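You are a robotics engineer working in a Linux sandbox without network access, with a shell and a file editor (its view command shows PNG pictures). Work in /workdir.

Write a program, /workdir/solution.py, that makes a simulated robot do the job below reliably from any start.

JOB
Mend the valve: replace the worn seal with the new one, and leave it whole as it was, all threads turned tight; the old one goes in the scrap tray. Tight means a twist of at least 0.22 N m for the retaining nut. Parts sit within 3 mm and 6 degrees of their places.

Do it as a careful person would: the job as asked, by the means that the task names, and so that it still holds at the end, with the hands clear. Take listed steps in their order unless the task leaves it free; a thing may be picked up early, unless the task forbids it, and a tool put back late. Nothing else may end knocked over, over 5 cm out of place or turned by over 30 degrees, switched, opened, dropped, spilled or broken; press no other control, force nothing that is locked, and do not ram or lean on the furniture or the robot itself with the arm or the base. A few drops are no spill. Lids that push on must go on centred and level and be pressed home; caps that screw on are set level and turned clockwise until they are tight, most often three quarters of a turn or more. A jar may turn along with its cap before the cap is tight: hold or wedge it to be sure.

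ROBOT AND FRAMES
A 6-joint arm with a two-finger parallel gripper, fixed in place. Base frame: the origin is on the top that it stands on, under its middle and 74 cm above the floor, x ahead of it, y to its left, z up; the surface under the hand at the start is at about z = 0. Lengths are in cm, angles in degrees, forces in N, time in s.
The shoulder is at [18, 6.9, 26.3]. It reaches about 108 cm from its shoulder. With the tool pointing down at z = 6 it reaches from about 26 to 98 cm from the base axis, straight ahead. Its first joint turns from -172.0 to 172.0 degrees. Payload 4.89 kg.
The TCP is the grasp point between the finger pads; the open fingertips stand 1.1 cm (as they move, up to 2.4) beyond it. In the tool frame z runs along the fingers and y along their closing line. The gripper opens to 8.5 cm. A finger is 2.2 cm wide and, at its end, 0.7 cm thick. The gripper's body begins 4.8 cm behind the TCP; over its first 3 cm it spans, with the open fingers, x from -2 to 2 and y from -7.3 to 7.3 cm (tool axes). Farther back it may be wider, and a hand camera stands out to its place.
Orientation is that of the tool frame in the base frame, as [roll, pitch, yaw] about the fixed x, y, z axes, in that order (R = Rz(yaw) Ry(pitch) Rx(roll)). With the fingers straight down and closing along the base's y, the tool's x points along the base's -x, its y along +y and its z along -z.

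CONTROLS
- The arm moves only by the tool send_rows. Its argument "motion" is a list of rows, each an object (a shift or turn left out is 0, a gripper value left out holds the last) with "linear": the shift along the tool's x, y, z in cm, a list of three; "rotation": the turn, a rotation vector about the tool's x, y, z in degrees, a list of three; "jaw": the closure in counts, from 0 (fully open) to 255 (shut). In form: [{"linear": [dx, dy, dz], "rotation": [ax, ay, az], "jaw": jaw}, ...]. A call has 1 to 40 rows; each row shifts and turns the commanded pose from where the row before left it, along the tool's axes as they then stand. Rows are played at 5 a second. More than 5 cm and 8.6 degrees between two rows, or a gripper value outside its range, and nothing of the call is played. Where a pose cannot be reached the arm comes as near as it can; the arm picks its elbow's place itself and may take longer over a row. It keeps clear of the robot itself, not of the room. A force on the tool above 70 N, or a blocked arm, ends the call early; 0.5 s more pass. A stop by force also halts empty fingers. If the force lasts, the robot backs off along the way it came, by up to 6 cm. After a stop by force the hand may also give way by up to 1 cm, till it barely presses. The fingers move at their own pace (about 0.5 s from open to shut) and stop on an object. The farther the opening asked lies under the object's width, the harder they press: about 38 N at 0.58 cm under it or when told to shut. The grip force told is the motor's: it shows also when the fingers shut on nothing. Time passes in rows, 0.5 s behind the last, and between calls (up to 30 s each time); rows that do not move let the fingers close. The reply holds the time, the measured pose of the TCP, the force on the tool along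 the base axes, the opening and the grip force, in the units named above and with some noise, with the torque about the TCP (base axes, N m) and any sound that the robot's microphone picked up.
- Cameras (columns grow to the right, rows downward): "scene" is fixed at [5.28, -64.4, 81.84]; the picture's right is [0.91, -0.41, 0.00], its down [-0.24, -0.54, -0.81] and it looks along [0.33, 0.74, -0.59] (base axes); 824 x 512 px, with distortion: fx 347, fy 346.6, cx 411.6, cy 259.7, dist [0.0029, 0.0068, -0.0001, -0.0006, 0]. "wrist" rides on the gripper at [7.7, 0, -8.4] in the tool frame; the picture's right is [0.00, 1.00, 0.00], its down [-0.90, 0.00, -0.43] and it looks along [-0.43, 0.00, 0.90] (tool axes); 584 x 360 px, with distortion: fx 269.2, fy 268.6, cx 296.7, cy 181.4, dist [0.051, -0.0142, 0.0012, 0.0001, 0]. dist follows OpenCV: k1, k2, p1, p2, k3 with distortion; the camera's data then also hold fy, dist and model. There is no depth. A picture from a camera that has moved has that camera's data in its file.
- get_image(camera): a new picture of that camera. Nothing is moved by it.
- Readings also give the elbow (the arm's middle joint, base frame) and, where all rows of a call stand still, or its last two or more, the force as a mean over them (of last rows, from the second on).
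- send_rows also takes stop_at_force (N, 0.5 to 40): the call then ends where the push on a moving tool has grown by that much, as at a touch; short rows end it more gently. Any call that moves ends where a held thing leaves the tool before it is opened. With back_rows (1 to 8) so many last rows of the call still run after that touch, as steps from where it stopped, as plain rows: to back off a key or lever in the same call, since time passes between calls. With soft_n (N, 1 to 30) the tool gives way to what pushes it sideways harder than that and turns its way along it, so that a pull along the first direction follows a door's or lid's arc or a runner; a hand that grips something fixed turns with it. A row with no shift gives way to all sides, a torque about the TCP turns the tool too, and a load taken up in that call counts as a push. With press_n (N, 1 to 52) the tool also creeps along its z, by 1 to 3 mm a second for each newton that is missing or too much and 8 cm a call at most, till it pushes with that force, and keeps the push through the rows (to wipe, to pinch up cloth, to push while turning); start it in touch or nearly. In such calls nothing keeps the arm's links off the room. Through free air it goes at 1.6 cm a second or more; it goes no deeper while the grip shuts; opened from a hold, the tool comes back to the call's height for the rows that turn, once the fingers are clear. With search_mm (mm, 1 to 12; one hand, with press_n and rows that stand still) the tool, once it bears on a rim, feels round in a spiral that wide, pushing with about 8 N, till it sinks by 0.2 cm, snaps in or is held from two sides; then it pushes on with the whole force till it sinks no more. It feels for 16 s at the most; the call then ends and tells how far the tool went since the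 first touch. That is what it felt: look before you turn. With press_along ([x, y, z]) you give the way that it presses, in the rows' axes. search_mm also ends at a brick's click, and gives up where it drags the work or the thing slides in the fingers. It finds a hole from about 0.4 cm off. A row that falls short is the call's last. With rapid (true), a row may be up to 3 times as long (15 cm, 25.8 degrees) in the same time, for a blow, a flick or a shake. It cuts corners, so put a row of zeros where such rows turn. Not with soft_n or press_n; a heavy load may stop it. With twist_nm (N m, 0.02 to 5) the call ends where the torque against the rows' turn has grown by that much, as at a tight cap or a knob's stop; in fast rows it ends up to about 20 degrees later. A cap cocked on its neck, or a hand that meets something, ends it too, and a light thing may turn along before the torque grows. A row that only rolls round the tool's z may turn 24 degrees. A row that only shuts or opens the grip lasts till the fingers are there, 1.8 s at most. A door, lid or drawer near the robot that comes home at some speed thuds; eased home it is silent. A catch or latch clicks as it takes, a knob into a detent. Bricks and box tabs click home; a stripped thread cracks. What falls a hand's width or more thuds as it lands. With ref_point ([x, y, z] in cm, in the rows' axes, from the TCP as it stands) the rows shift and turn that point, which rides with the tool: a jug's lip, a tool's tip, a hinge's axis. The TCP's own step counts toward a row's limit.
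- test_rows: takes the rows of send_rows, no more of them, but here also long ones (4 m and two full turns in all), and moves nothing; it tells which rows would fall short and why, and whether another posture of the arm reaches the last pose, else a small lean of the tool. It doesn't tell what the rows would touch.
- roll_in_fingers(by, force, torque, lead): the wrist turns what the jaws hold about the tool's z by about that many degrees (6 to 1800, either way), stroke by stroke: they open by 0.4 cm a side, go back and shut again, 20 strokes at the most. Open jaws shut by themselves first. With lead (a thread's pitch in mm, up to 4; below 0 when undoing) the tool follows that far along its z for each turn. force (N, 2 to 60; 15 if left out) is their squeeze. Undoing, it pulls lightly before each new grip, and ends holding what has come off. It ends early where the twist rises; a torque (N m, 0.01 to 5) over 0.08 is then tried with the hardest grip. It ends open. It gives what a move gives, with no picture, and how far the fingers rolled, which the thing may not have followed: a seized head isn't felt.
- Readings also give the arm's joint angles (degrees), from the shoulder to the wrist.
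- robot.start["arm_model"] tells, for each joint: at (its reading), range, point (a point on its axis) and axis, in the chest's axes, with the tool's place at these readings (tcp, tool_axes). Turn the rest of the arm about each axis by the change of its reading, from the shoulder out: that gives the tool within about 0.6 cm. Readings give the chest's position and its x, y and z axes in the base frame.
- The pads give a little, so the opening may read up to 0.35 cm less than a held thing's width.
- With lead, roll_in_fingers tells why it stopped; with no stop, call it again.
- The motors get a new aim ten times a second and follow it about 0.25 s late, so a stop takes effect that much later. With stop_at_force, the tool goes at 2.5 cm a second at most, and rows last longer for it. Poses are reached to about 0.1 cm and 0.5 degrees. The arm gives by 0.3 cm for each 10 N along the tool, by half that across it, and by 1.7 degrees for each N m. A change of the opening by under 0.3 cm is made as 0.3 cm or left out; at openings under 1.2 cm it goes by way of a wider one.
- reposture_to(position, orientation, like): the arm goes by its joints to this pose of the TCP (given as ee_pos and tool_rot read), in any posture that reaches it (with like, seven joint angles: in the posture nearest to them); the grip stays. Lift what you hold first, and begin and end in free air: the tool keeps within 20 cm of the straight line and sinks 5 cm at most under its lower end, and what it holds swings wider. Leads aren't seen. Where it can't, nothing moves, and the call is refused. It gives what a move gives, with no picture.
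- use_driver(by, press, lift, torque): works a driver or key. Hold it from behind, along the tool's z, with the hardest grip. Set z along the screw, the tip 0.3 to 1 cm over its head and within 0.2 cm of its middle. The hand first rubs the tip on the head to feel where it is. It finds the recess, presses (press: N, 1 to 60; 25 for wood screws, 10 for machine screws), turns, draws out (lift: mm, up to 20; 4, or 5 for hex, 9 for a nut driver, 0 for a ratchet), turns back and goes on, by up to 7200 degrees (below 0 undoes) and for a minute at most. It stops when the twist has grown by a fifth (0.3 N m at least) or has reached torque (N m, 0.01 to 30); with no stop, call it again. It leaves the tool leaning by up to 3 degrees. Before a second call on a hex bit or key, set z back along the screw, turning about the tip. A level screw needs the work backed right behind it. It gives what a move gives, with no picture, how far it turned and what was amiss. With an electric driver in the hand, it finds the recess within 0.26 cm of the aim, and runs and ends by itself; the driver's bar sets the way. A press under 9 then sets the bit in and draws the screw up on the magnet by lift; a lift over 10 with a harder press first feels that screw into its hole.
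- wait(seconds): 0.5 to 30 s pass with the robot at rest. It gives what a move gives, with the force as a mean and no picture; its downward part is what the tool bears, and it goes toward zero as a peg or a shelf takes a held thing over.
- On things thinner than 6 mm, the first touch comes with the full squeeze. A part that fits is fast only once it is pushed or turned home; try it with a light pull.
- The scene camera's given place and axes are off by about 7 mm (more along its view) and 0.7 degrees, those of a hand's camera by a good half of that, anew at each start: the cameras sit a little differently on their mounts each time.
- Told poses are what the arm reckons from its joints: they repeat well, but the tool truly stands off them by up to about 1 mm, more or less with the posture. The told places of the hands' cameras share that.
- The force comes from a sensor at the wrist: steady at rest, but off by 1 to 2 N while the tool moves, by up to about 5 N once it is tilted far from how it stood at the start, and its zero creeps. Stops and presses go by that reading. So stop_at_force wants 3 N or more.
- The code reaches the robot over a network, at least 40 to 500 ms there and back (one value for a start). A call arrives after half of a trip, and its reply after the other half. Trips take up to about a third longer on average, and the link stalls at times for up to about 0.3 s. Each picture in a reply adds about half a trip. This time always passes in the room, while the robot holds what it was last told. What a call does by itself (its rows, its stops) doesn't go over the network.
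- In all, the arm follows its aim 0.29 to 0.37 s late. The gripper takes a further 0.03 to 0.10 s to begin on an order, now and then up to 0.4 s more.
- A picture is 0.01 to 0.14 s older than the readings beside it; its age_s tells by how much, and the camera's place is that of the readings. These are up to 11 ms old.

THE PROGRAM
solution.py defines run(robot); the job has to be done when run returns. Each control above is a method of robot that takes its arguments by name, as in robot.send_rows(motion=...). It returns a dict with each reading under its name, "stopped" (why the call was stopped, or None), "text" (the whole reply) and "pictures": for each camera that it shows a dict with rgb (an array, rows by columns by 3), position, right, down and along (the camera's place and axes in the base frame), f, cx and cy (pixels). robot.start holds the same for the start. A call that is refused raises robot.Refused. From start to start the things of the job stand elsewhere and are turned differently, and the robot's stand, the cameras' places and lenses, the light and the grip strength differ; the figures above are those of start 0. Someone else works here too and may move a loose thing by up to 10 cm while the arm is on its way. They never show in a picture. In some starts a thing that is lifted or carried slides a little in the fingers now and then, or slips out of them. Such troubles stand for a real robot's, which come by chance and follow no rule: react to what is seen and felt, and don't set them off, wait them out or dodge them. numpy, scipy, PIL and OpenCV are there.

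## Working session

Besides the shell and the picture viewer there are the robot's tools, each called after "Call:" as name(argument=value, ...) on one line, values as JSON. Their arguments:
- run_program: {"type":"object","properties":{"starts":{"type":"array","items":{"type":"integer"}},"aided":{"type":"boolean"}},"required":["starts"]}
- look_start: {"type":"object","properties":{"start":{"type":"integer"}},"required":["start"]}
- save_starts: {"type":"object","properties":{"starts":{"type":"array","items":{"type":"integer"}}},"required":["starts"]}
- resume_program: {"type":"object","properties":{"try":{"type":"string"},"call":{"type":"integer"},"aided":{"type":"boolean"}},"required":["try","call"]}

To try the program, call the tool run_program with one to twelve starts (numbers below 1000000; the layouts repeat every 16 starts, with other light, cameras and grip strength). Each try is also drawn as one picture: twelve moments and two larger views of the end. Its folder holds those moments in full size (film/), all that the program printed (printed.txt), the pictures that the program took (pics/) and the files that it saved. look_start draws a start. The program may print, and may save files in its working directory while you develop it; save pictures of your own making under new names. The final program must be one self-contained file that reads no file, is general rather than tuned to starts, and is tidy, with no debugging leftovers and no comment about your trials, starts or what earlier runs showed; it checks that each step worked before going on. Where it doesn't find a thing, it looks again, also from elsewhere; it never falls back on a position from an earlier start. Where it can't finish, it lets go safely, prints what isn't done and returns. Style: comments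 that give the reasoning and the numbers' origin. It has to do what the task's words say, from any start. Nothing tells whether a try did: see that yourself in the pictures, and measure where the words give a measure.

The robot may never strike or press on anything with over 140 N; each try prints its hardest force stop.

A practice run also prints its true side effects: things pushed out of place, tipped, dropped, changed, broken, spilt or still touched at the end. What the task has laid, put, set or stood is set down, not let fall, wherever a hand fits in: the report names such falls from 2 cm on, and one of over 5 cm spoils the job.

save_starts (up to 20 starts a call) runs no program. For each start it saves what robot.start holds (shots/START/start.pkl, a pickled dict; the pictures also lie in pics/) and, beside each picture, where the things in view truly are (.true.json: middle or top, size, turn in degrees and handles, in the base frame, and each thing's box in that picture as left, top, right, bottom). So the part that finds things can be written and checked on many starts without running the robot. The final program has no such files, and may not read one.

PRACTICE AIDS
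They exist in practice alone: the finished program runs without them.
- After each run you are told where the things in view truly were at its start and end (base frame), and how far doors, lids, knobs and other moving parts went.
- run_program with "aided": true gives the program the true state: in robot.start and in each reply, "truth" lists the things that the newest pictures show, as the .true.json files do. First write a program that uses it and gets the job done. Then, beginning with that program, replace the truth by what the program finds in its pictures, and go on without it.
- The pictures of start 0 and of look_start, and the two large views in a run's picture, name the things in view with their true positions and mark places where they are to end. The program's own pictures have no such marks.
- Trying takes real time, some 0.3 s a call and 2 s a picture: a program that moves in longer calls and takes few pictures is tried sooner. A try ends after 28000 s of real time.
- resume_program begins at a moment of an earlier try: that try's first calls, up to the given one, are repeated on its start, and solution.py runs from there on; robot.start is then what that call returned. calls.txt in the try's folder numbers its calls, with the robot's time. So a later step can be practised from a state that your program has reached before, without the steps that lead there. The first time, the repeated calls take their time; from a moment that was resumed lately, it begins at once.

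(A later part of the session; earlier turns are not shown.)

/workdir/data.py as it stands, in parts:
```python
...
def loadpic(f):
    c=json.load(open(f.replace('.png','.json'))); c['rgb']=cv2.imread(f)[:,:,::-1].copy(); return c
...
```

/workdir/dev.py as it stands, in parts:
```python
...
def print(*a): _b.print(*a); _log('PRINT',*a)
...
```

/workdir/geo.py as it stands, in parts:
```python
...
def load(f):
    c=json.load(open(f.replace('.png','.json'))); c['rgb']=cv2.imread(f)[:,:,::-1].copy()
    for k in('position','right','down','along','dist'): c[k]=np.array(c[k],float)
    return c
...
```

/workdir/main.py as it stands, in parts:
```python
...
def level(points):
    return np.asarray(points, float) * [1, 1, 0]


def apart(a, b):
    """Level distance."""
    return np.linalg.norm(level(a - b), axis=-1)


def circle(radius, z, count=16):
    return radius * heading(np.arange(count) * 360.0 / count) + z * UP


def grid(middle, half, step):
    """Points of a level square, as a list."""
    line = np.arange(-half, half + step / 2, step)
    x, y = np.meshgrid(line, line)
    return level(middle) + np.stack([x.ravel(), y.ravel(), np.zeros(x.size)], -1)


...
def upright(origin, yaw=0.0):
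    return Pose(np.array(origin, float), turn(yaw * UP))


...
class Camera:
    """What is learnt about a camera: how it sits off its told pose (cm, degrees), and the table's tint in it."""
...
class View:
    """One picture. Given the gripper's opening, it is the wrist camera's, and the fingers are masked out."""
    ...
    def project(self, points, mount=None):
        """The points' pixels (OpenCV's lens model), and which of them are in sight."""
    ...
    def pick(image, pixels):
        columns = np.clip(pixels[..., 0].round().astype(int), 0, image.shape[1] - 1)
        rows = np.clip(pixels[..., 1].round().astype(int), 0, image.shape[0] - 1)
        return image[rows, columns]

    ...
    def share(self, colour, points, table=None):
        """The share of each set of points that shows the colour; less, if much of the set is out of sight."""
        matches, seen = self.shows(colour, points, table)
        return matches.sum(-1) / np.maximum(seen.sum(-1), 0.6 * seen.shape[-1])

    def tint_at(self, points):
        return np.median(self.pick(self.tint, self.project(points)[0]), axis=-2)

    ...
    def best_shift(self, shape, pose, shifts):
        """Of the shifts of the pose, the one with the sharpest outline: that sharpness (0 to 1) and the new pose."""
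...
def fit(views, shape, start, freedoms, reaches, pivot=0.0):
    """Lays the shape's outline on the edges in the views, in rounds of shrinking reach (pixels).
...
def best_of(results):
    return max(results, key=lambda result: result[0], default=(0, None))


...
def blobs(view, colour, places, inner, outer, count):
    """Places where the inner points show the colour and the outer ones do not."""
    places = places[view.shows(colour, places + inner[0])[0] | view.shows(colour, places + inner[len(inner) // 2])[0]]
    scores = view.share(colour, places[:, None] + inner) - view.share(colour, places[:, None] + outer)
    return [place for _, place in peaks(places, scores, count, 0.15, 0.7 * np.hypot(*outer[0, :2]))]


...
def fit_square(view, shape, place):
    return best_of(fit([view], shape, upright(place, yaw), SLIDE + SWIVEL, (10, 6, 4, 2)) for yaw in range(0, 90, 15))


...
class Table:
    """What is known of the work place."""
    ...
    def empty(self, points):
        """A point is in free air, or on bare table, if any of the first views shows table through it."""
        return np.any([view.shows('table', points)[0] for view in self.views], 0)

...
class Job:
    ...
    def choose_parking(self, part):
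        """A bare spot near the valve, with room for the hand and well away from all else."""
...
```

Call:
run_program(starts=[24,25,26,27,28,29,30,31], aided=true)

```text
start 24: the program ran to its end; ended at 45 s after 29 calls; force stops 0; side effects: none; picture: runs/019_start24/film.png
truly, at the start (base frame, cm): new seal middle [74.3, 20.3, 0.8], turned -92.0 degrees; piston middle [60.0, 16.8, 9.2], turned 0.0 degrees; float middle [60.0, 16.8, 13.6], turned 0.0 degrees; retaining nut middle [60.0, 16.8, 16.7], turned 0.0 degrees; flush button middle [60.0, 16.8, 20.0], turned 0.0 degrees; worn seal middle [60.0, 16.8, 5.8], turned 0.0 degrees; valve scrap top [77.9, 6.1, 0.4], turned 88.0 degrees
truly, at the end (base frame, cm): new seal middle [74.3, 20.3, 0.8], turned -92.0 degrees; piston middle [60.0, 16.8, 9.2], turned 0.0 degrees; float middle [60.0, 16.8, 13.6], turned 0.0 degrees; retaining nut middle [60.0, 16.8, 16.7], turned 0.0 degrees; flush button middle [60.0, 16.8, 20.0], turned 0.0 degrees; worn seal middle [60.0, 16.8, 5.8], turned 0.0 degrees; valve scrap top [77.9, 6.1, 0.4], turned 88.0 degrees
The valve is whole on its new seal, the nut is tight, and the worn seal lies in the scrap tray.

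start 25: the program ran to its end; ended at 48 s after 29 calls; force stops 0; side effects: none; picture: runs/019_start25/film.png
truly, at the start (base frame, cm): new seal middle [77.9, -1.6, 0.8], turned 90.0 degrees; piston middle [50.0, 6.8, 9.2], turned 0.0 degrees; float middle [50.0, 6.8, 13.6], turned 0.0 degrees; retaining nut middle [50.0, 6.8, 16.7], turned 0.0 degrees; flush button middle [50.0, 6.8, 20.0], turned 0.0 degrees; worn seal middle [50.0, 6.8, 5.8], turned 0.0 degrees; valve scrap top [67.6, 11.2, 0.4], turned -132.0 degrees
truly, at the end (base frame, cm): new seal middle [77.9, -1.6, 0.8], turned 90.0 degrees; piston middle [50.0, 6.8, 9.2], turned 0.0 degrees; float middle [50.0, 6.8, 13.6], turned 0.0 degrees; retaining nut middle [50.0, 6.8, 16.7], turned 0.0 degrees; flush button middle [50.0, 6.8, 20.0], turned 0.0 degrees; worn seal middle [50.0, 6.8, 5.8], turned 0.0 degrees; valve scrap top [67.6, 11.2, 0.4], turned -132.0 degrees; scrap tray middle [67.6, 11.2, 1.1], turned -132.0 degrees
The valve is whole on its new seal, the nut is tight, and the worn seal lies in the scrap tray.

start 26: the program ran to its end; ended at 44 s after 29 calls; force stops 0; side effects: none; picture: runs/019_start26/film.png
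truly, at the start (base frame, cm): new seal middle [48.6, -40.3, 0.8], turned 173.0 degrees; piston middle [40.2, -30.5, 9.2], turned -45.0 degrees; float middle [40.2, -30.5, 13.6], turned -45.0 degrees; retaining nut middle [40.2, -30.5, 16.7], turned -45.0 degrees; flush button middle [40.2, -30.5, 20.0], turned -45.0 degrees; worn seal middle [40.2, -30.5, 5.8], turned -45.0 degrees; valve scrap top [62.6, -51.2, 0.4], turned -67.0 degrees
truly, at the end (base frame, cm): new seal middle [48.6, -40.3, 0.8], turned 173.0 degrees; piston middle [40.2, -30.5, 9.2], turned -45.0 degrees; float middle [40.2, -30.5, 13.6], turned -45.0 degrees; retaining nut middle [40.2, -30.5, 16.7], turned -45.0 degrees; flush button middle [40.2, -30.5, 20.0], turned -45.0 degrees; worn seal middle [40.2, -30.5, 5.8], turned -45.0 degrees; valve scrap top [62.6, -51.2, 0.4], turned -67.0 degrees
The valve is whole on its new seal, the nut is tight, and the worn seal lies in the scrap tray.

start 27: the program ran to its end; ended at 45 s after 29 calls; force stops 0; side effects: none; picture: runs/019_start27/film.png
truly, at the start (base frame, cm): new seal middle [69.0, 13.8, 0.8], turned -11.0 degrees; piston middle [55.0, 6.8, 9.2], turned 0.0 degrees; float middle [55.0, 6.8, 13.6], turned 0.0 degrees; retaining nut middle [55.0, 6.8, 16.7], turned 0.0 degrees; flush button middle [55.0, 6.8, 20.0], turned 0.0 degrees; worn seal middle [55.0, 6.8, 5.8], turned 0.0 degrees; valve scrap top [84.2, 6.5, 0.4], turned -30.0 degrees
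truly, at the end (base frame, cm): new seal middle [69.0, 13.8, 0.8], turned -11.0 degrees; piston middle [55.0, 6.8, 9.2], turned 0.0 degrees; float middle [55.0, 6.8, 13.6], turned 0.0 degrees; retaining nut middle [55.0, 6.8, 16.7], turned 0.0 degrees; flush button middle [55.0, 6.8, 20.0], turned 0.0 degrees; worn seal middle [55.0, 6.8, 5.8], turned 0.0 degrees; valve scrap top [84.2, 6.5, 0.4], turned -30.0 degrees
The valve is whole on its new seal, the nut is tight, and the worn seal lies in the scrap tray.

start 28: the program ran to its end; ended at 54 s after 29 calls; force stops 0; side effects: none; picture: runs/019_start28/film.png
truly, at the start (base frame, cm): new seal middle [75.6, -2.1, 0.8], turned 150.0 degrees; piston middle [60.0, -8.2, 9.2], turned 0.0 degrees; float middle [60.0, -8.2, 13.6], turned 0.0 degrees; retaining nut middle [60.0, -8.2, 16.7], turned 0.0 degrees; flush button middle [60.0, -8.2, 20.0], turned 0.0 degrees; worn seal middle [60.0, -8.2, 5.8], turned 0.0 degrees; valve scrap top [78.8, -19.1, 0.4], turned -56.0 degrees
truly, at the end (base frame, cm): new seal middle [75.6, -2.1, 0.8], turned 150.0 degrees; piston middle [60.0, -8.2, 9.2], turned 0.0 degrees; float middle [60.0, -8.2, 13.6], turned 0.0 degrees; retaining nut middle [60.0, -8.2, 16.7], turned 0.0 degrees; flush button middle [60.0, -8.2, 20.0], turned 0.0 degrees; worn seal middle [60.0, -8.2, 5.8], turned 0.0 degrees; valve scrap top [78.8, -19.1, 0.4], turned -56.0 degrees; leaflet middle [64.9, 18.2, 13.3], turned -9.0 degrees
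The valve is whole on its new seal, the nut is tight, and the worn seal lies in the scrap tray.

start 29: the program ran to its end; ended at 50 s after 29 calls; force stops 0; side effects: none; picture: runs/019_start29/film.png
truly, at the start (base frame, cm): new seal middle [67.7, -9.1, 0.8], turned -92.0 degrees; piston middle [55.0, -8.2, 9.2], turned 0.0 degrees; float middle [55.0, -8.2, 13.6], turned 0.0 degrees; retaining nut middle [55.0, -8.2, 16.7], turned 0.0 degrees; flush button middle [55.0, -8.2, 20.0], turned 0.0 degrees; worn seal middle [55.0, -8.2, 5.8], turned 0.0 degrees; valve scrap top [80.8, -16.1, 0.4], turned 33.0 degrees
truly, at the end (base frame, cm): new seal middle [67.7, -9.1, 0.8], turned -92.0 degrees; piston middle [55.0, -8.2, 9.2], turned 0.0 degrees; float middle [55.0, -8.2, 13.6], turned 0.0 degrees; retaining nut middle [55.0, -8.2, 16.7], turned 0.0 degrees; flush button middle [55.0, -8.2, 20.0], turned 0.0 degrees; worn seal middle [55.0, -8.2, 5.8], turned 0.0 degrees; valve scrap top [80.8, -16.1, 0.4], turned 33.0 degrees
The valve is whole on its new seal, the nut is tight, and the worn seal lies in the scrap tray.

start 30: the program ran to its end; ended at 46 s after 29 calls; force stops 0; side effects: none; picture: runs/019_start30/film.png
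truly, at the start (base frame, cm): new seal middle [71.4, -4.8, 0.8], turned -20.0 degrees; piston middle [55.0, -8.2, 9.2], turned 0.0 degrees; float middle [55.0, -8.2, 13.6], turned 0.0 degrees; retaining nut middle [55.0, -8.2, 16.7], turned 0.0 degrees; flush button middle [55.0, -8.2, 20.0], turned 0.0 degrees; worn seal middle [55.0, -8.2, 5.8], turned 0.0 degrees; valve scrap top [74.8, -17.1, 0.4], turned -159.0 degrees; leaflet middle [66.2, 16.2, 13.3], turned 8.0 degrees
truly, at the end (base frame, cm): new seal middle [71.4, -4.8, 0.8], turned -20.0 degrees; piston middle [55.0, -8.2, 9.2], turned 0.0 degrees; float middle [55.0, -8.2, 13.6], turned 0.0 degrees; retaining nut middle [55.0, -8.2, 16.7], turned 0.0 degrees; flush button middle [55.0, -8.2, 20.0], turned 0.0 degrees; worn seal middle [55.0, -8.2, 5.8], turned 0.0 degrees; valve scrap top [74.8, -17.1, 0.4], turned -159.0 degrees; scrap tray middle [74.8, -17.1, 1.1], turned -159.0 degrees
The valve is whole on its new seal, the nut is tight, and the worn seal lies in the scrap tray.

start 31: the program ran to its end; ended at 46 s after 29 calls; force stops 0; side effects: none; picture: runs/019_start31/film.png
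truly, at the start (base frame, cm): new seal middle [72.8, 0.2, 0.8], turned -104.0 degrees; piston middle [55.0, 1.8, 9.2], turned 0.0 degrees; float middle [55.0, 1.8, 13.6], turned 0.0 degrees; retaining nut middle [55.0, 1.8, 16.7], turned 0.0 degrees; flush button middle [55.0, 1.8, 20.0], turned 0.0 degrees; worn seal middle [55.0, 1.8, 5.8], turned 0.0 degrees; valve scrap top [90.3, -2.2, 0.4], turned -21.0 degrees; leaflet middle [57.6, 35.6, 13.3], turned 13.0 degrees
truly, at the end (base frame, cm): new seal middle [72.8, 0.2, 0.8], turned -104.0 degrees; piston middle [55.0, 1.8, 9.2], turned 0.0 degrees; float middle [55.0, 1.8, 13.6], turned 0.0 degrees; retaining nut middle [55.0, 1.8, 16.7], turned 0.0 degrees; flush button middle [55.0, 1.8, 20.0], turned 0.0 degrees; worn seal middle [55.0, 1.8, 5.8], turned 0.0 degrees; valve scrap top [90.3, -2.2, 0.4], turned -21.0 degrees
The valve is whole on its new seal, the nut is tight, and the worn seal lies in the scrap tray.
```

```bash
cd /workdir && for d in runs/018_* runs/019_*; do echo $d $(grep "## valve" $d/log.txt | cut -c1-260 | sed "s/'tilt': 0, //"); done; cat runs/018_start16/pics/004_wrist.json | head -30; python3 -c "
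import pickle;s=pickle.load(open('shots/0/start.pkl','rb'));print(s.keys());print(s['arm_model'])"
```

```text
runs/018_start16 ## valve [54.29, -23.49, 0.0] [54.3, -23.5, 9.2] mount [0.14, -0.12, 1.04, 0.46, 0.56, -0.06] tray [ 78.4159974 -43.0725202 0. ] {'centre': [78.5, -43.2, 0.4], 'yaw': -44.0} [([0.04, 0.0, 0.0], 'lean', 0.0, 0)]
runs/018_start17 ## valve [55.07, 6.72, 0.0] [55.0, 6.8, 9.2] mount [-0.11, 0.14, 0.13, 0.16, 0.53, -0.04] tray [85.12978439 13.46321117 0. ] {'centre': [85.0, 13.6, 0.4], 'yaw': -25.0} [([0.12, -0.13, 0.0], 'lean', 0.0, 0)]
runs/018_start18 ## valve [54.99, 6.8, 0.0] [55.0, 6.8, 9.2] mount [-0.25, 0.11, -0.25, 0.29, 0.16, -0.06] tray [90.35310037 6.70168656 0. ] {'centre': [90.5, 6.6, 0.4], 'yaw': 16.0} [([-0.05, 0.05, 0.0], 'lean', 0.0, 0)]
runs/018_start19 ## valve [55.02, -3.16, 0.0] [55.0, -3.2, 9.2] mount [-0.2, -0.11, -0.34, 0.1, 0.38, 0.16] tray [ 81.36673683 -11.67780069 0. ] {'centre': [83.3, -13.2, 0.4], 'yaw': 5.0} [([0.05, 0.09, 0.0], 'lean', 0.0, 0)]
runs/018_start20 ## valve [49.92, -3.22, 0.0] [50.0, -3.2, 9.2] mount [-0.1, 0.21, 0.16, 0.18, 0.08, -0.06] tray [ 74.97987589 -15.34552458 0. ] {'centre': [75.2, -15.3, 0.4], 'yaw': -7.0} [([-0.04, 0.02, 0.0], 'lean', 0.0, 0)]
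runs/018_start21 ## valve [49.97, -3.23, 0.0] [50.0, -3.2, 9.2] mount [0.15, -0.25, -0.14, -0.25, -0.11, 0.36] tray [83.76584133 -6.25207636 0. ] {'centre': [83.8, -6.3, 0.4], 'yaw': -2.0} [([0.04, -0.01, 0.0], 'lean', 0.0, 0)]
runs/018_start22 ## valve [23.47, 40.2, 0.0] [23.5, 40.2, 9.2] mount [0.1, -0.09, -0.24, 0.16, 0.14, 0.43] tray [49.40618312 53.40279714 0. ] {'centre': [49.7, 53.5, 0.4], 'yaw': 50.0} [([0.02, 0.07, 0.0], 'lean', 0.0, 0)]
runs/018_start23 ## valve [59.99, 6.73, 0.0] [60.0, 6.8, 9.2] mount [-0.18, -0.02, -0.05, -0.04, -0.11, -0.48] tray [90.977735 8.89885159 0. ] {'centre': [91.0, 9.0, 0.4], 'yaw': -148.0} [([-0.09, -0.08, 0.0], 'lean', 0.0, 0)]
runs/019_start24 ## valve [60.03, 16.81, 0.0] [60.0, 16.8, 9.2] mount [0.04, -0.18, -0.02, -0.44, -0.59, 0.39] tray [77.6426567 6.44532027 0. ] {'centre': [77.9, 6.1, 0.4], 'yaw': 88.0} [([0.06, 0.16, 0.0], 'lean', 0.0, 0)]
runs/019_start25 ## valve [50.12, 6.8, 0.0] [50.0, 6.8, 9.2] mount [0.07, 0.1, 0.49, 0.1, 0.08, 0.48] tray [67.7799096 11.30519535 0. ] {'centre': [67.6, 11.2, 0.4], 'yaw': -132.0} [([0.25, -0.03, 0.0], 'lean', 0.0, 0)]
runs/019_start26 ## valve [40.11, -30.58, 0.0] [40.2, -30.5, 9.2] mount [-0.1, -0.3, 0.24, 0.07, 0.07, 0.08] tray [ 62.43764853 -51.19285537 0. ] {'centre': [62.6, -51.2, 0.4], 'yaw': -67.0} [([-0.11, 0.01, 0.0], 'lean', 0.0, 0)]
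runs/019_start27 ## valve [54.92, 6.79, 0.0] [55.0, 6.8, 9.2] mount [-0.08, 0.07, 0.24, -0.19, -0.07, 0.09] tray [83.87606708 6.45157356 0. ] {'centre': [84.2, 6.5, 0.4], 'yaw': -30.0} [([-0.07, -0.03, 0.0], 'lean', 0.0, 0)]
runs/019_start28 ## valve [59.99, -8.21, 0.0] [60.0, -8.2, 9.2] mount [0.24, -0.57, 0.55, -0.29, 0.37, -0.22] tray [ 78.80289326 -18.98532704 0. ] {'centre': [78.8, -19.1, 0.4], 'yaw': -56.0} [([0.02, 0.03, 0.0], 'lean', 0.0, 0)]
runs/019_start29 ## valve [54.97, -8.29, 0.0] [55.0, -8.2, 9.2] mount [0.54, 0.11, -0.4, 0.02, 0.36, 0.38] tray [ 80.44255369 -16.21994329 0. ] {'centre': [80.8, -16.1, 0.4], 'yaw': 33.0} [([0.0, -0.1, 0.0], 'lean', 0.0, 0)]
runs/019_start30 ## valve [55.0, -8.14, 0.0] [55.0, -8.2, 9.2] mount [0.31, 0.43, 0.64, -0.27, 0.28, -0.05] tray [ 74.54621445 -17.05440187 0. ] {'centre': [74.8, -17.1, 0.4], 'yaw': -159.0} [([0.0, 0.08, 0.0], 'lean', 0.0, 0)]
runs/019_start31 ## valve [55.03, 1.8, 0.0] [55.0, 1.8, 9.2] mount [0.52, -0.53, 0.34, 0.46, 0.04, -0.07] tray [90.35918542 -1.95502962 0. ] {'centre': [90.3, -2.2, 0.4], 'yaw': -21.0} [([0.1, 0.18, 0.0], 'lean', 0.0, 0)]
dict_keys(['stopped', 'text', 'clock', 'ee_pos', 'tool_rot', 'contact_force', 'ft_torque', 'grip_width', 'grip_force', 'joint angles', 'elbow', 'chest position', 'chest axes', 'pictures', 'arm_model'])
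{'at': [-60.03, -3.1, 0.0, 87.94, 84.86, 89.97, -60.08], 'range': [[-170.0, 170.0], [-95.0, 112.0], [0.0, 0.0], [2.0, 164.0], [-66.0, 273.0], [-170.0, 170.0], [-175.0, 175.0]], 'point': [[6.0, 0.0, 0.0], [17.96, 6.89, 0.0], [17.96, 6.89, 0.0], [5.46, 2.34, 42.44], [24.96, -31.48, 45.96], [35.96, -25.14, 45.96], [40.96, -33.8, 35.96]], 'axis': [[0.0, 0.0, 1.0], [0.8663, 0.4995, 0.0], [0.0, 0.0, 0.0], [0.8663, 0.4995, 0.0], [-0.8663, -0.4995, 0.0], [-0.4995, 0.8663, -0.0002], [0.0005, 0.0, -1.0]], 'slides': [False, False, False, False, False, False, False], 'tcp': [40.97, -33.8, 21.76], 'tool_axes': [[-1.0, -0.0007, -0.0005], [-0.0007, 1.0, 0.0], [0.0005, 0.0, -1.0]]}cat: runs/018_start16/pics/004_wrist.json: No such file or directory
```

```bash
cd /workdir && ls runs/018_start16 runs/018_start16/pics; cat data.py | head -40; python3 -c "
import json;m=json.load(open('runs/018_start16/meta.json'));print(len(m),[ (x['cam'],x['call'],x['who']) for x in m])"; cat runs/017_start4/pics/004_wrist.json
```

```text
runs/018_start16:
calls.txt
film
film.png
log.txt
meta.json
pics
printed.txt
solution.py

runs/018_start16/pics:
000_scene.json
000_scene.png
000_wrist.json
000_wrist.png
005_wrist.json
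005_wrist.png
009_wrist.json
009_wrist.png
013_wrist.json
013_wrist.png
016_wrist.json
016_wrist.png
020_wrist.json
020_wrist.png
024_wrist.json
024_wrist.png
028_wrist.json
028_wrist.png
029_scene.json
029_scene.png
035_wrist.json
035_wrist.png
import json,glob,numpy as np,cv2
def loadpic(f):
    c=json.load(open(f.replace('.png','.json'))); c['rgb']=cv2.imread(f)[:,:,::-1].copy(); return c
def run(d):
    m=json.load(open(d+'/meta.json')); f=sorted(glob.glob(d+'/pics/*wrist.png'))[1:]
    for x,g in zip(m,f):
        x['file']=g; x['T']={t['name']:t for t in x['truth']}
    return m
RUNS=['runs/014_start%d'%s for s in (0,1,2,3,5,7,8,9,10,12,14)]
9 [('wrist', 4, ['look_from', 'look']), ('wrist', 7, ['look_from', 'look']), ('wrist', 10, ['look_from', 'look']), ('wrist', 13, ['look_from', 'look']), ('wrist', 16, ['look_from', 'look']), ('wrist', 19, ['look_from', 'look']), ('wrist', 22, ['look_from', 'look']), ('scene', 23, ['run', 'survey']), ('wrist', 28, ['side_view', 'look'])]
{"position": [42.16, -3.21, 54.47], "right": [0.0848, 0.9964, -0.0004], "down": [0.8995, -0.0765, 0.4301], "along": [0.4285, -0.0368, -0.9027], "f": 269.2, "cx": 296.7, "cy": 181.4, "fy": 268.6, "dist": [0.051, -0.0142, 0.0012, 0.0001, 0], "model": "radial", "age_s": 0.027}
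```

```bash
cd /workdir && cat > off.py <<'EOF'
import json,glob,pickle,numpy as np,cv2,importlib
import main as M
from data import loadpic
def load(d):
    m=json.load(open(d+'/meta.json')); fs=sorted(glob.glob(d+'/pics/*.png'))[2:]
    T={}
    for x,f in zip(m,fs):
        x['file']=f
        for t in x['truth']:
            if 'centre' in t: T[t['name']]=t
            elif t['name']=='valve scrap': T['tray']={'centre':t['top'],'yaw':t['yaw']}
        x['T']=dict(T)
    return m
class FakeRobot:
    start={'arm_model':{'point':[[6.0,0,0]]},'ee_pos':[50,0,40],'tool_rot':[180,0,180],'grip_width':8.5}
def view(x,cam):
    return M.View(loadpic(x['file']),cam,x['w'] if x['cam']=='wrist' else None)
def job(d):
    import re
    m=load(d); line=[l for l in open(d+'/log.txt') if l.startswith('## valve')][0]
    nums=re.findall(r'\[([^\[\]]*)\]',line)
    valve=np.array(eval('['+nums[0]+']')); mount=np.array(eval('['+re.search(r'mount \[([^\]]*)\]',line).group(1)+']'))
    j=M.Job(FakeRobot()); j.arm.camera.mount=mount
    k=[i for i,x in enumerate(m) if x['cam']=='scene'][0]
    j.arm.camera.tint=np.array(m[k]['tint'])
    views=[view(x,j.arm.camera) for x in m[:k]]
    sc=view(m[k],M.Camera()); sc.camera.tint=sc.tint_at(valve+M.ROUND_PLATE)
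    j.table=M.Table(valve,views+[sc])
    j.arm.reachable_way=lambda *a:True
    return j,m,views
SURV=sorted(glob.glob('runs/018_*')+glob.glob('runs/019_*'))
EOF
cat > t7.py <<'EOF'
from off import *
tiles=[]
for d in SURV:
    j,m,views=job(d); t=j.table; T=m[-1]['T']
    t.tray=M.level(T['tray']['centre']); t.loose[M.NEW_SEAL]=M.upright(M.level(T['new seal']['centre']))
    P=M.grid(t.valve,50,0.5); n=int(np.sqrt(len(P)))
    e0=t.empty(P).reshape(n,n); e5=t.empty(P+8*M.UP).reshape(n,n); e15=t.empty(P+20*M.UP).reshape(n,n)
    img=(np.dstack([e0,e5,e15])*200).astype(np.uint8); img=cv2.resize(img,None,fx=1.5,fy=1.5,interpolation=0).copy()
    px=lambda p:tuple(((p[:2]-t.valve[:2]+50)*3).astype(int).tolist())
    cv2.circle(img,px(np.array([6,0])),6,(0,0,255),-1)
    for k,part in enumerate((M.BUTTON,M.NUT,M.FLOAT,M.PISTON)):
        p=j.choose_parking(part); t.loose[part]=M.upright(p); cv2.circle(img,px(p),8,(255,0,0),-1); cv2.putText(img,'bnfp'[k],(px(p)[0]-5,px(p)[1]+5),0,0.5,(255,255,255),1)
    tiles.append(img)
cv2.imwrite('v/map.png',np.vstack([np.hstack(tiles[i:i+4]) for i in range(0,16,4)]))
EOF
python3 t7.py
```

```text
(no output)
```

View /workdir/v/map.png

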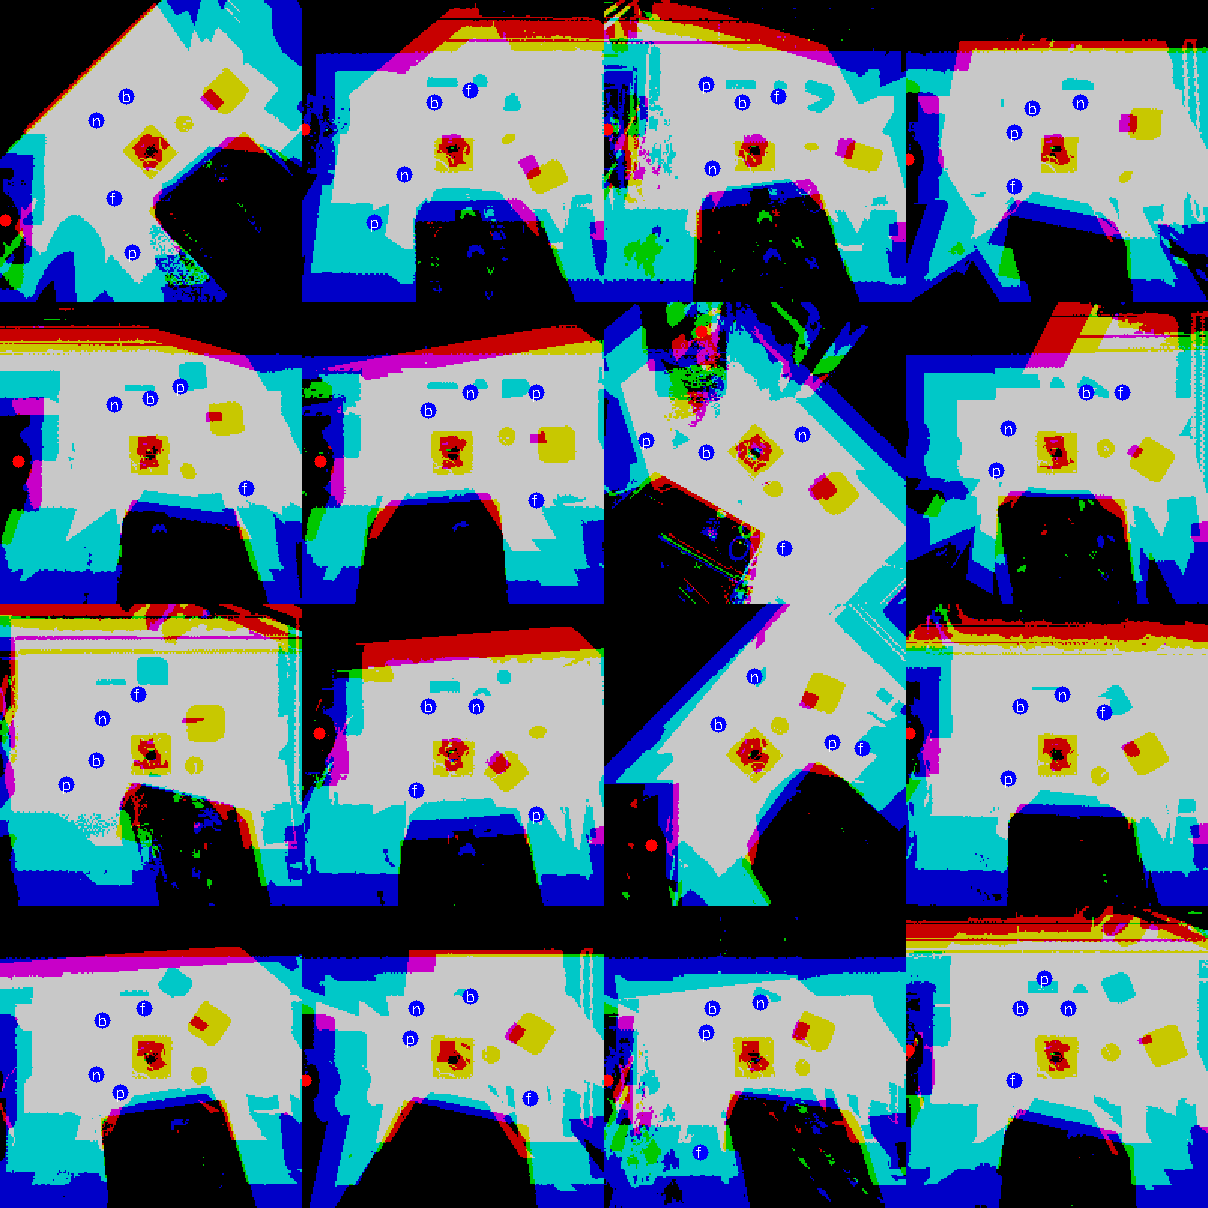

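```bash
cd /workdir && cat > t8.py <<'EOF'
from off import *
def spot(view,middle,half,mode):
    inner = np.vstack([M.circle(2.5, 1), M.circle(4.5, 1)])
    res=[]
    for place in M.blobs(view, 'orange', M.grid(middle, half, 0.7), inner, M.circle(9, 1), 2):
        if mode==0: res.append(M.fit_square(view,M.TRAY,place))
        else:
            st=[view.best_shift(M.TRAY,M.upright(place,yaw),M.grid(0*M.UP,2,0.2)) for yaw in range(0,90,5)]
            st=sorted(st,key=lambda r:-r[0])[:3]
            res+= [M.fit([view],M.TRAY,p,M.SLIDE+M.SWIVEL,(4,3,2)) for _,p in st]
    return M.best_of(res)
for d in SURV:
    j,m,views=job(d); t=j.table; T=m[-1]['T']; c=np.array(T['tray']['centre'])
    for mode in (0,1):
        s=''
        for v in views:
            sup,p=spot(v,t.valve,50,mode)
            s+= '      -       ' if p is None else ' %.2f/%4.1f/%.1f'%(sup,M.apart(p.origin,c),v.share('orange', p.origin + M.circle(4.3, 1)))
        print(d[-2:],mode,s)
EOF
python3 t8.py
```

```text
16 0  0.90/ 0.2/1.0 0.77/ 0.3/1.0 0.79/ 0.1/1.0 0.70/ 0.0/1.0 0.85/ 0.2/1.0      -        0.78/ 0.2/1.0
16 1  0.90/ 0.3/1.0 0.77/ 0.3/1.0 0.80/ 0.2/1.0 0.72/ 0.0/1.0 0.85/ 0.2/1.0      -        0.78/ 0.2/1.0
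17 0  0.85/ 0.6/1.0 0.84/ 0.4/1.0 0.78/ 0.2/1.0 0.82/ 0.3/0.8 0.79/ 0.5/1.0 0.47/ 2.1/0.6 0.86/ 0.3/1.0
17 1  0.85/ 0.5/1.0 0.84/ 0.4/1.0 0.83/ 0.2/1.0 0.83/ 0.3/0.8 0.79/ 0.7/1.0 0.58/ 2.1/0.7 0.86/ 0.3/1.0
18 0  0.79/ 1.4/1.0 0.61/ 0.4/1.0 0.74/ 0.2/1.0 0.59/ 1.9/0.8 0.86/ 0.2/1.0      -        0.76/ 0.1/1.0
18 1  0.77/ 0.2/1.0 0.62/ 0.1/1.0 0.76/ 0.2/1.0 0.84/ 1.1/1.0 0.86/ 0.3/1.0      -        0.76/ 0.2/1.0
19 0  0.86/ 0.3/0.9 0.80/ 0.4/1.0 0.74/ 0.2/0.6 0.81/ 0.0/0.4 0.87/ 0.3/0.9      -        0.88/ 0.3/1.0
19 1  0.87/ 0.3/0.9 0.80/ 0.4/1.0 0.76/ 0.2/0.6 0.82/ 0.0/0.4 0.87/ 0.3/0.9      -        0.88/ 0.3/1.0
20 0  0.90/ 0.2/0.6 0.98/ 0.2/1.0 0.82/ 0.2/0.3 0.74/ 0.2/0.1 0.87/ 0.3/0.6      -        0.87/ 0.2/0.6
20 1  0.91/ 0.3/0.6 0.98/ 0.2/1.0 0.84/ 0.2/0.3 0.75/ 0.2/0.1 0.87/ 0.3/0.6      -        0.88/ 0.2/0.6
21 0  0.65/ 1.1/1.0 0.69/ 0.3/1.0 0.67/ 0.1/1.0 0.79/ 1.0/0.7 0.72/ 0.2/1.0 0.43/42.4/0.1 0.65/ 0.1/1.0
21 1  0.67/ 0.2/1.0 0.67/ 0.2/1.0 0.68/ 0.1/1.0 0.80/ 1.1/0.7 0.73/ 0.2/1.0 0.47/41.4/0.0 0.66/ 0.1/1.0
22 0  0.67/ 0.9/1.0 0.14/ 5.7/0.3 0.72/ 0.3/1.0 0.58/ 0.9/1.0 0.63/ 1.6/1.0      -        0.18/ 5.5/0.3
22 1  0.68/ 0.2/1.0 0.19/ 4.1/0.3 0.74/ 0.2/1.0 0.64/ 0.1/1.0 0.76/ 1.2/1.0      -        0.28/ 3.0/0.4
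23 0  0.74/ 1.4/1.0 0.69/ 0.4/1.0 0.74/ 0.1/1.0 0.80/ 0.7/1.0 0.71/ 0.3/1.0      -        0.76/ 0.3/1.0
23 1  0.72/ 0.3/1.0 0.69/ 0.4/1.0 0.75/ 0.1/1.0 0.82/ 0.7/1.0 0.73/ 0.2/1.0      -        0.76/ 0.3/1.0
24 0  0.87/ 0.3/1.0 0.83/ 1.2/0.8 0.89/ 0.4/0.8 0.79/ 0.1/0.7 0.86/ 0.3/1.0      -        0.74/ 1.0/1.0
24 1  0.88/ 0.3/1.0 0.83/ 1.2/0.8 0.89/ 0.5/0.8 0.79/ 0.2/0.6 0.87/ 0.3/1.0      -        0.78/ 0.3/1.0
25 0  0.82/ 0.1/1.0 0.82/ 0.3/1.0 0.82/ 0.2/1.0 0.84/ 0.4/1.0 0.80/ 0.1/1.0 0.72/ 0.2/1.0 0.64/ 0.1/0.7
25 1  0.89/ 0.2/1.0 0.82/ 0.4/1.0 0.83/ 0.2/1.0 0.85/ 0.4/1.0 0.84/ 0.2/1.0 0.73/ 0.2/1.0 0.63/ 0.1/0.7
26 0  0.91/ 0.5/1.0 0.83/ 0.4/1.0 0.79/ 0.2/1.0 0.94/ 0.2/1.0 0.90/ 0.5/1.0 0.25/ 3.1/0.4 0.84/ 0.5/1.0
26 1  0.92/ 0.5/1.0 0.89/ 0.4/1.0 0.79/ 0.2/1.0 0.94/ 0.2/1.0 0.90/ 0.5/1.0 0.44/ 0.2/0.4 0.85/ 0.6/1.0
27 0  0.64/ 0.8/1.0 0.77/ 0.1/1.0 0.59/ 0.3/1.0 0.60/ 0.3/1.0 0.60/ 0.7/1.0      -        0.54/ 0.5/1.0
27 1  0.67/ 1.0/1.0 0.90/ 0.4/1.0 0.60/ 0.7/1.0 0.79/ 0.3/1.0 0.62/ 0.7/1.0      -        0.57/ 0.6/1.0
28 0  0.81/ 0.4/0.9 0.85/ 0.2/1.0 0.81/ 0.1/0.8 0.82/ 0.1/0.7 0.83/ 0.2/0.7 0.42/32.6/0.0 0.79/ 0.3/0.7
28 1  0.81/ 0.4/0.9 0.85/ 0.2/1.0 0.81/ 0.1/0.8 0.82/ 0.1/0.7 0.84/ 0.3/0.7 0.44/30.9/0.0 0.79/ 0.3/0.8
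29 0  0.77/ 0.6/0.9 0.83/ 0.4/1.0 0.84/ 0.3/0.6 0.41/ 3.1/0.5 0.75/ 0.7/0.9 0.22/36.3/0.1 0.71/ 0.3/0.9
29 1  0.78/ 0.7/0.9 0.83/ 0.4/1.0 0.85/ 0.3/0.6 0.58/ 1.3/0.6 0.76/ 0.7/0.8 0.52/ 1.9/0.4 0.71/ 0.3/0.9
30 0  0.77/ 0.7/1.0 0.79/ 0.3/1.0 0.86/ 0.3/0.9 0.74/ 0.1/0.8 0.74/ 0.7/1.0 0.32/30.5/0.1 0.77/ 0.3/1.0
30 1  0.78/ 0.7/1.0 0.80/ 0.4/1.0 0.86/ 0.3/0.9 0.76/ 0.2/0.8 0.74/ 0.7/1.0 0.33/30.5/0.1 0.78/ 0.3/0.9
31 0  0.75/ 0.1/1.0 0.72/ 0.4/1.0 0.70/ 0.3/1.0 0.95/ 1.3/0.9 0.74/ 0.2/1.0 0.25/44.6/0.0 0.66/ 0.2/1.0
31 1  0.75/ 0.2/1.0 0.71/ 0.4/1.0 0.70/ 0.3/1.0 0.95/ 1.3/0.9 0.76/ 0.3/1.0 0.28/42.8/0.2 0.68/ 0.4/1.0
```

```bash
cd /workdir && cat > t9.py <<'EOF'
from off import *
tiles=[]
for d in SURV:
    j,m,views=job(d); t=j.table; T=m[-1]['T']; c=M.level(T['tray']['centre'])
    s=''
    for v in [views[k] for k in (0,1,2,3)]:
        px,seen=v.project(c+M.circle(4.3,1,32)); ti=(v.pick(v.tint,px)-v.camera.tint)[seen]
        if len(ti): s+=' | r %.2f..%.2f b %.2f..%.2f'%(*np.percentile(ti[:,0],[10,90]),*np.percentile(ti[:,1],[10,90]))
    print(d[-2:],np.round(j.arm.camera.tint,2),s)
    v=views[2]; px,_=v.project(c); im=cv2.imread(m[2]['file']); im=cv2.copyMakeBorder(im,80,80,80,80,0); x,y=px.astype(int)+80
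    tiles.append(im[y-75:y+75,x-75:x+75])
cv2.imwrite('v/tr.png',np.vstack([np.hstack(tiles[i:i+8]) for i in range(0,16,8)]))
EOF
python3 t9.py
```

```text
16 [ 0.08 -0.22]  | r 0.25..0.33 b -0.55..-0.39 | r 0.24..0.32 b -0.51..-0.35 | r 0.20..0.29 b -0.44..-0.22 | r 0.21..0.32 b -0.44..-0.25
17 [ 0.07 -0.19]  | r 0.26..0.33 b -0.54..-0.38 | r 0.29..0.33 b -0.57..-0.45 | r 0.25..0.31 b -0.48..-0.30 | r 0.27..0.32 b -0.47..-0.42
18 [-0.   -0.14]  | r 0.25..0.33 b -0.56..-0.38 | r 0.25..0.33 b -0.54..-0.37 | r 0.22..0.31 b -0.49..-0.27 | r 0.23..0.34 b -0.52..-0.30
19 [ 0.03 -0.16]  | r 0.20..0.30 b -0.40..-0.17 | r 0.23..0.30 b -0.44..-0.25 | r 0.18..0.25 b -0.27..-0.13 | r 0.17..0.25 b -0.25..-0.12
20 [ 0.02 -0.18]  | r 0.16..0.28 b -0.33..-0.10 | r 0.21..0.31 b -0.43..-0.20 | r 0.16..0.26 b -0.29..-0.08 | r 0.16..0.27 b -0.27..-0.09
21 [ 0.09 -0.27]  | r 0.27..0.33 b -0.48..-0.34 | r 0.28..0.32 b -0.52..-0.37 | r 0.22..0.30 b -0.40..-0.23 | r 0.24..0.31 b -0.39..-0.27
22 [ 0.12 -0.27]  | r 0.24..0.33 b -0.51..-0.34 | r 0.25..0.26 b -0.40..-0.36 | r 0.22..0.31 b -0.41..-0.27 | r 0.21..0.32 b -0.39..-0.26
23 [ 0.05 -0.2 ]  | r 0.28..0.35 b -0.59..-0.41 | r 0.29..0.36 b -0.60..-0.41 | r 0.26..0.34 b -0.56..-0.33 | r 0.26..0.35 b -0.60..-0.34
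24 [ 0.07 -0.2 ]  | r 0.21..0.30 b -0.52..-0.30 | r 0.21..0.23 b -0.34..-0.30 | r 0.16..0.25 b -0.35..-0.16 | r 0.16..0.25 b -0.30..-0.16
25 [ 0.1  -0.24]  | r 0.32..0.38 b -0.62..-0.36 | r 0.32..0.38 b -0.61..-0.38 | r 0.28..0.37 b -0.58..-0.27 | r 0.28..0.36 b -0.58..-0.25
26 [ 0.09 -0.2 ]  | r 0.25..0.35 b -0.50..-0.32 | r 0.28..0.35 b -0.56..-0.40 | r 0.21..0.31 b -0.43..-0.22 | r 0.22..0.35 b -0.47..-0.27
27 [ 0.1  -0.22]  | r 0.28..0.38 b -0.58..-0.37 | r 0.28..0.36 b -0.57..-0.37 | r 0.23..0.33 b -0.52..-0.24 | r 0.23..0.36 b -0.53..-0.23
28 [ 0.06 -0.18]  | r 0.20..0.35 b -0.41..-0.16 | r 0.28..0.38 b -0.51..-0.33 | r 0.21..0.34 b -0.42..-0.15 | r 0.20..0.35 b -0.42..-0.09
29 [ 0.05 -0.18]  | r 0.19..0.31 b -0.42..-0.20 | r 0.23..0.32 b -0.49..-0.28 | r 0.17..0.27 b -0.31..-0.12 | r 0.17..0.27 b -0.32..-0.12
30 [ 0.07 -0.22]  | r 0.21..0.36 b -0.54..-0.21 | r 0.26..0.38 b -0.57..-0.36 | r 0.20..0.34 b -0.47..-0.20 | r 0.19..0.33 b -0.47..-0.15
31 [ 0.12 -0.19]  | r 0.28..0.36 b -0.51..-0.33 | r 0.28..0.35 b -0.49..-0.32 | r 0.22..0.32 b -0.44..-0.20 | r 0.22..0.32 b -0.36..-0.20
```

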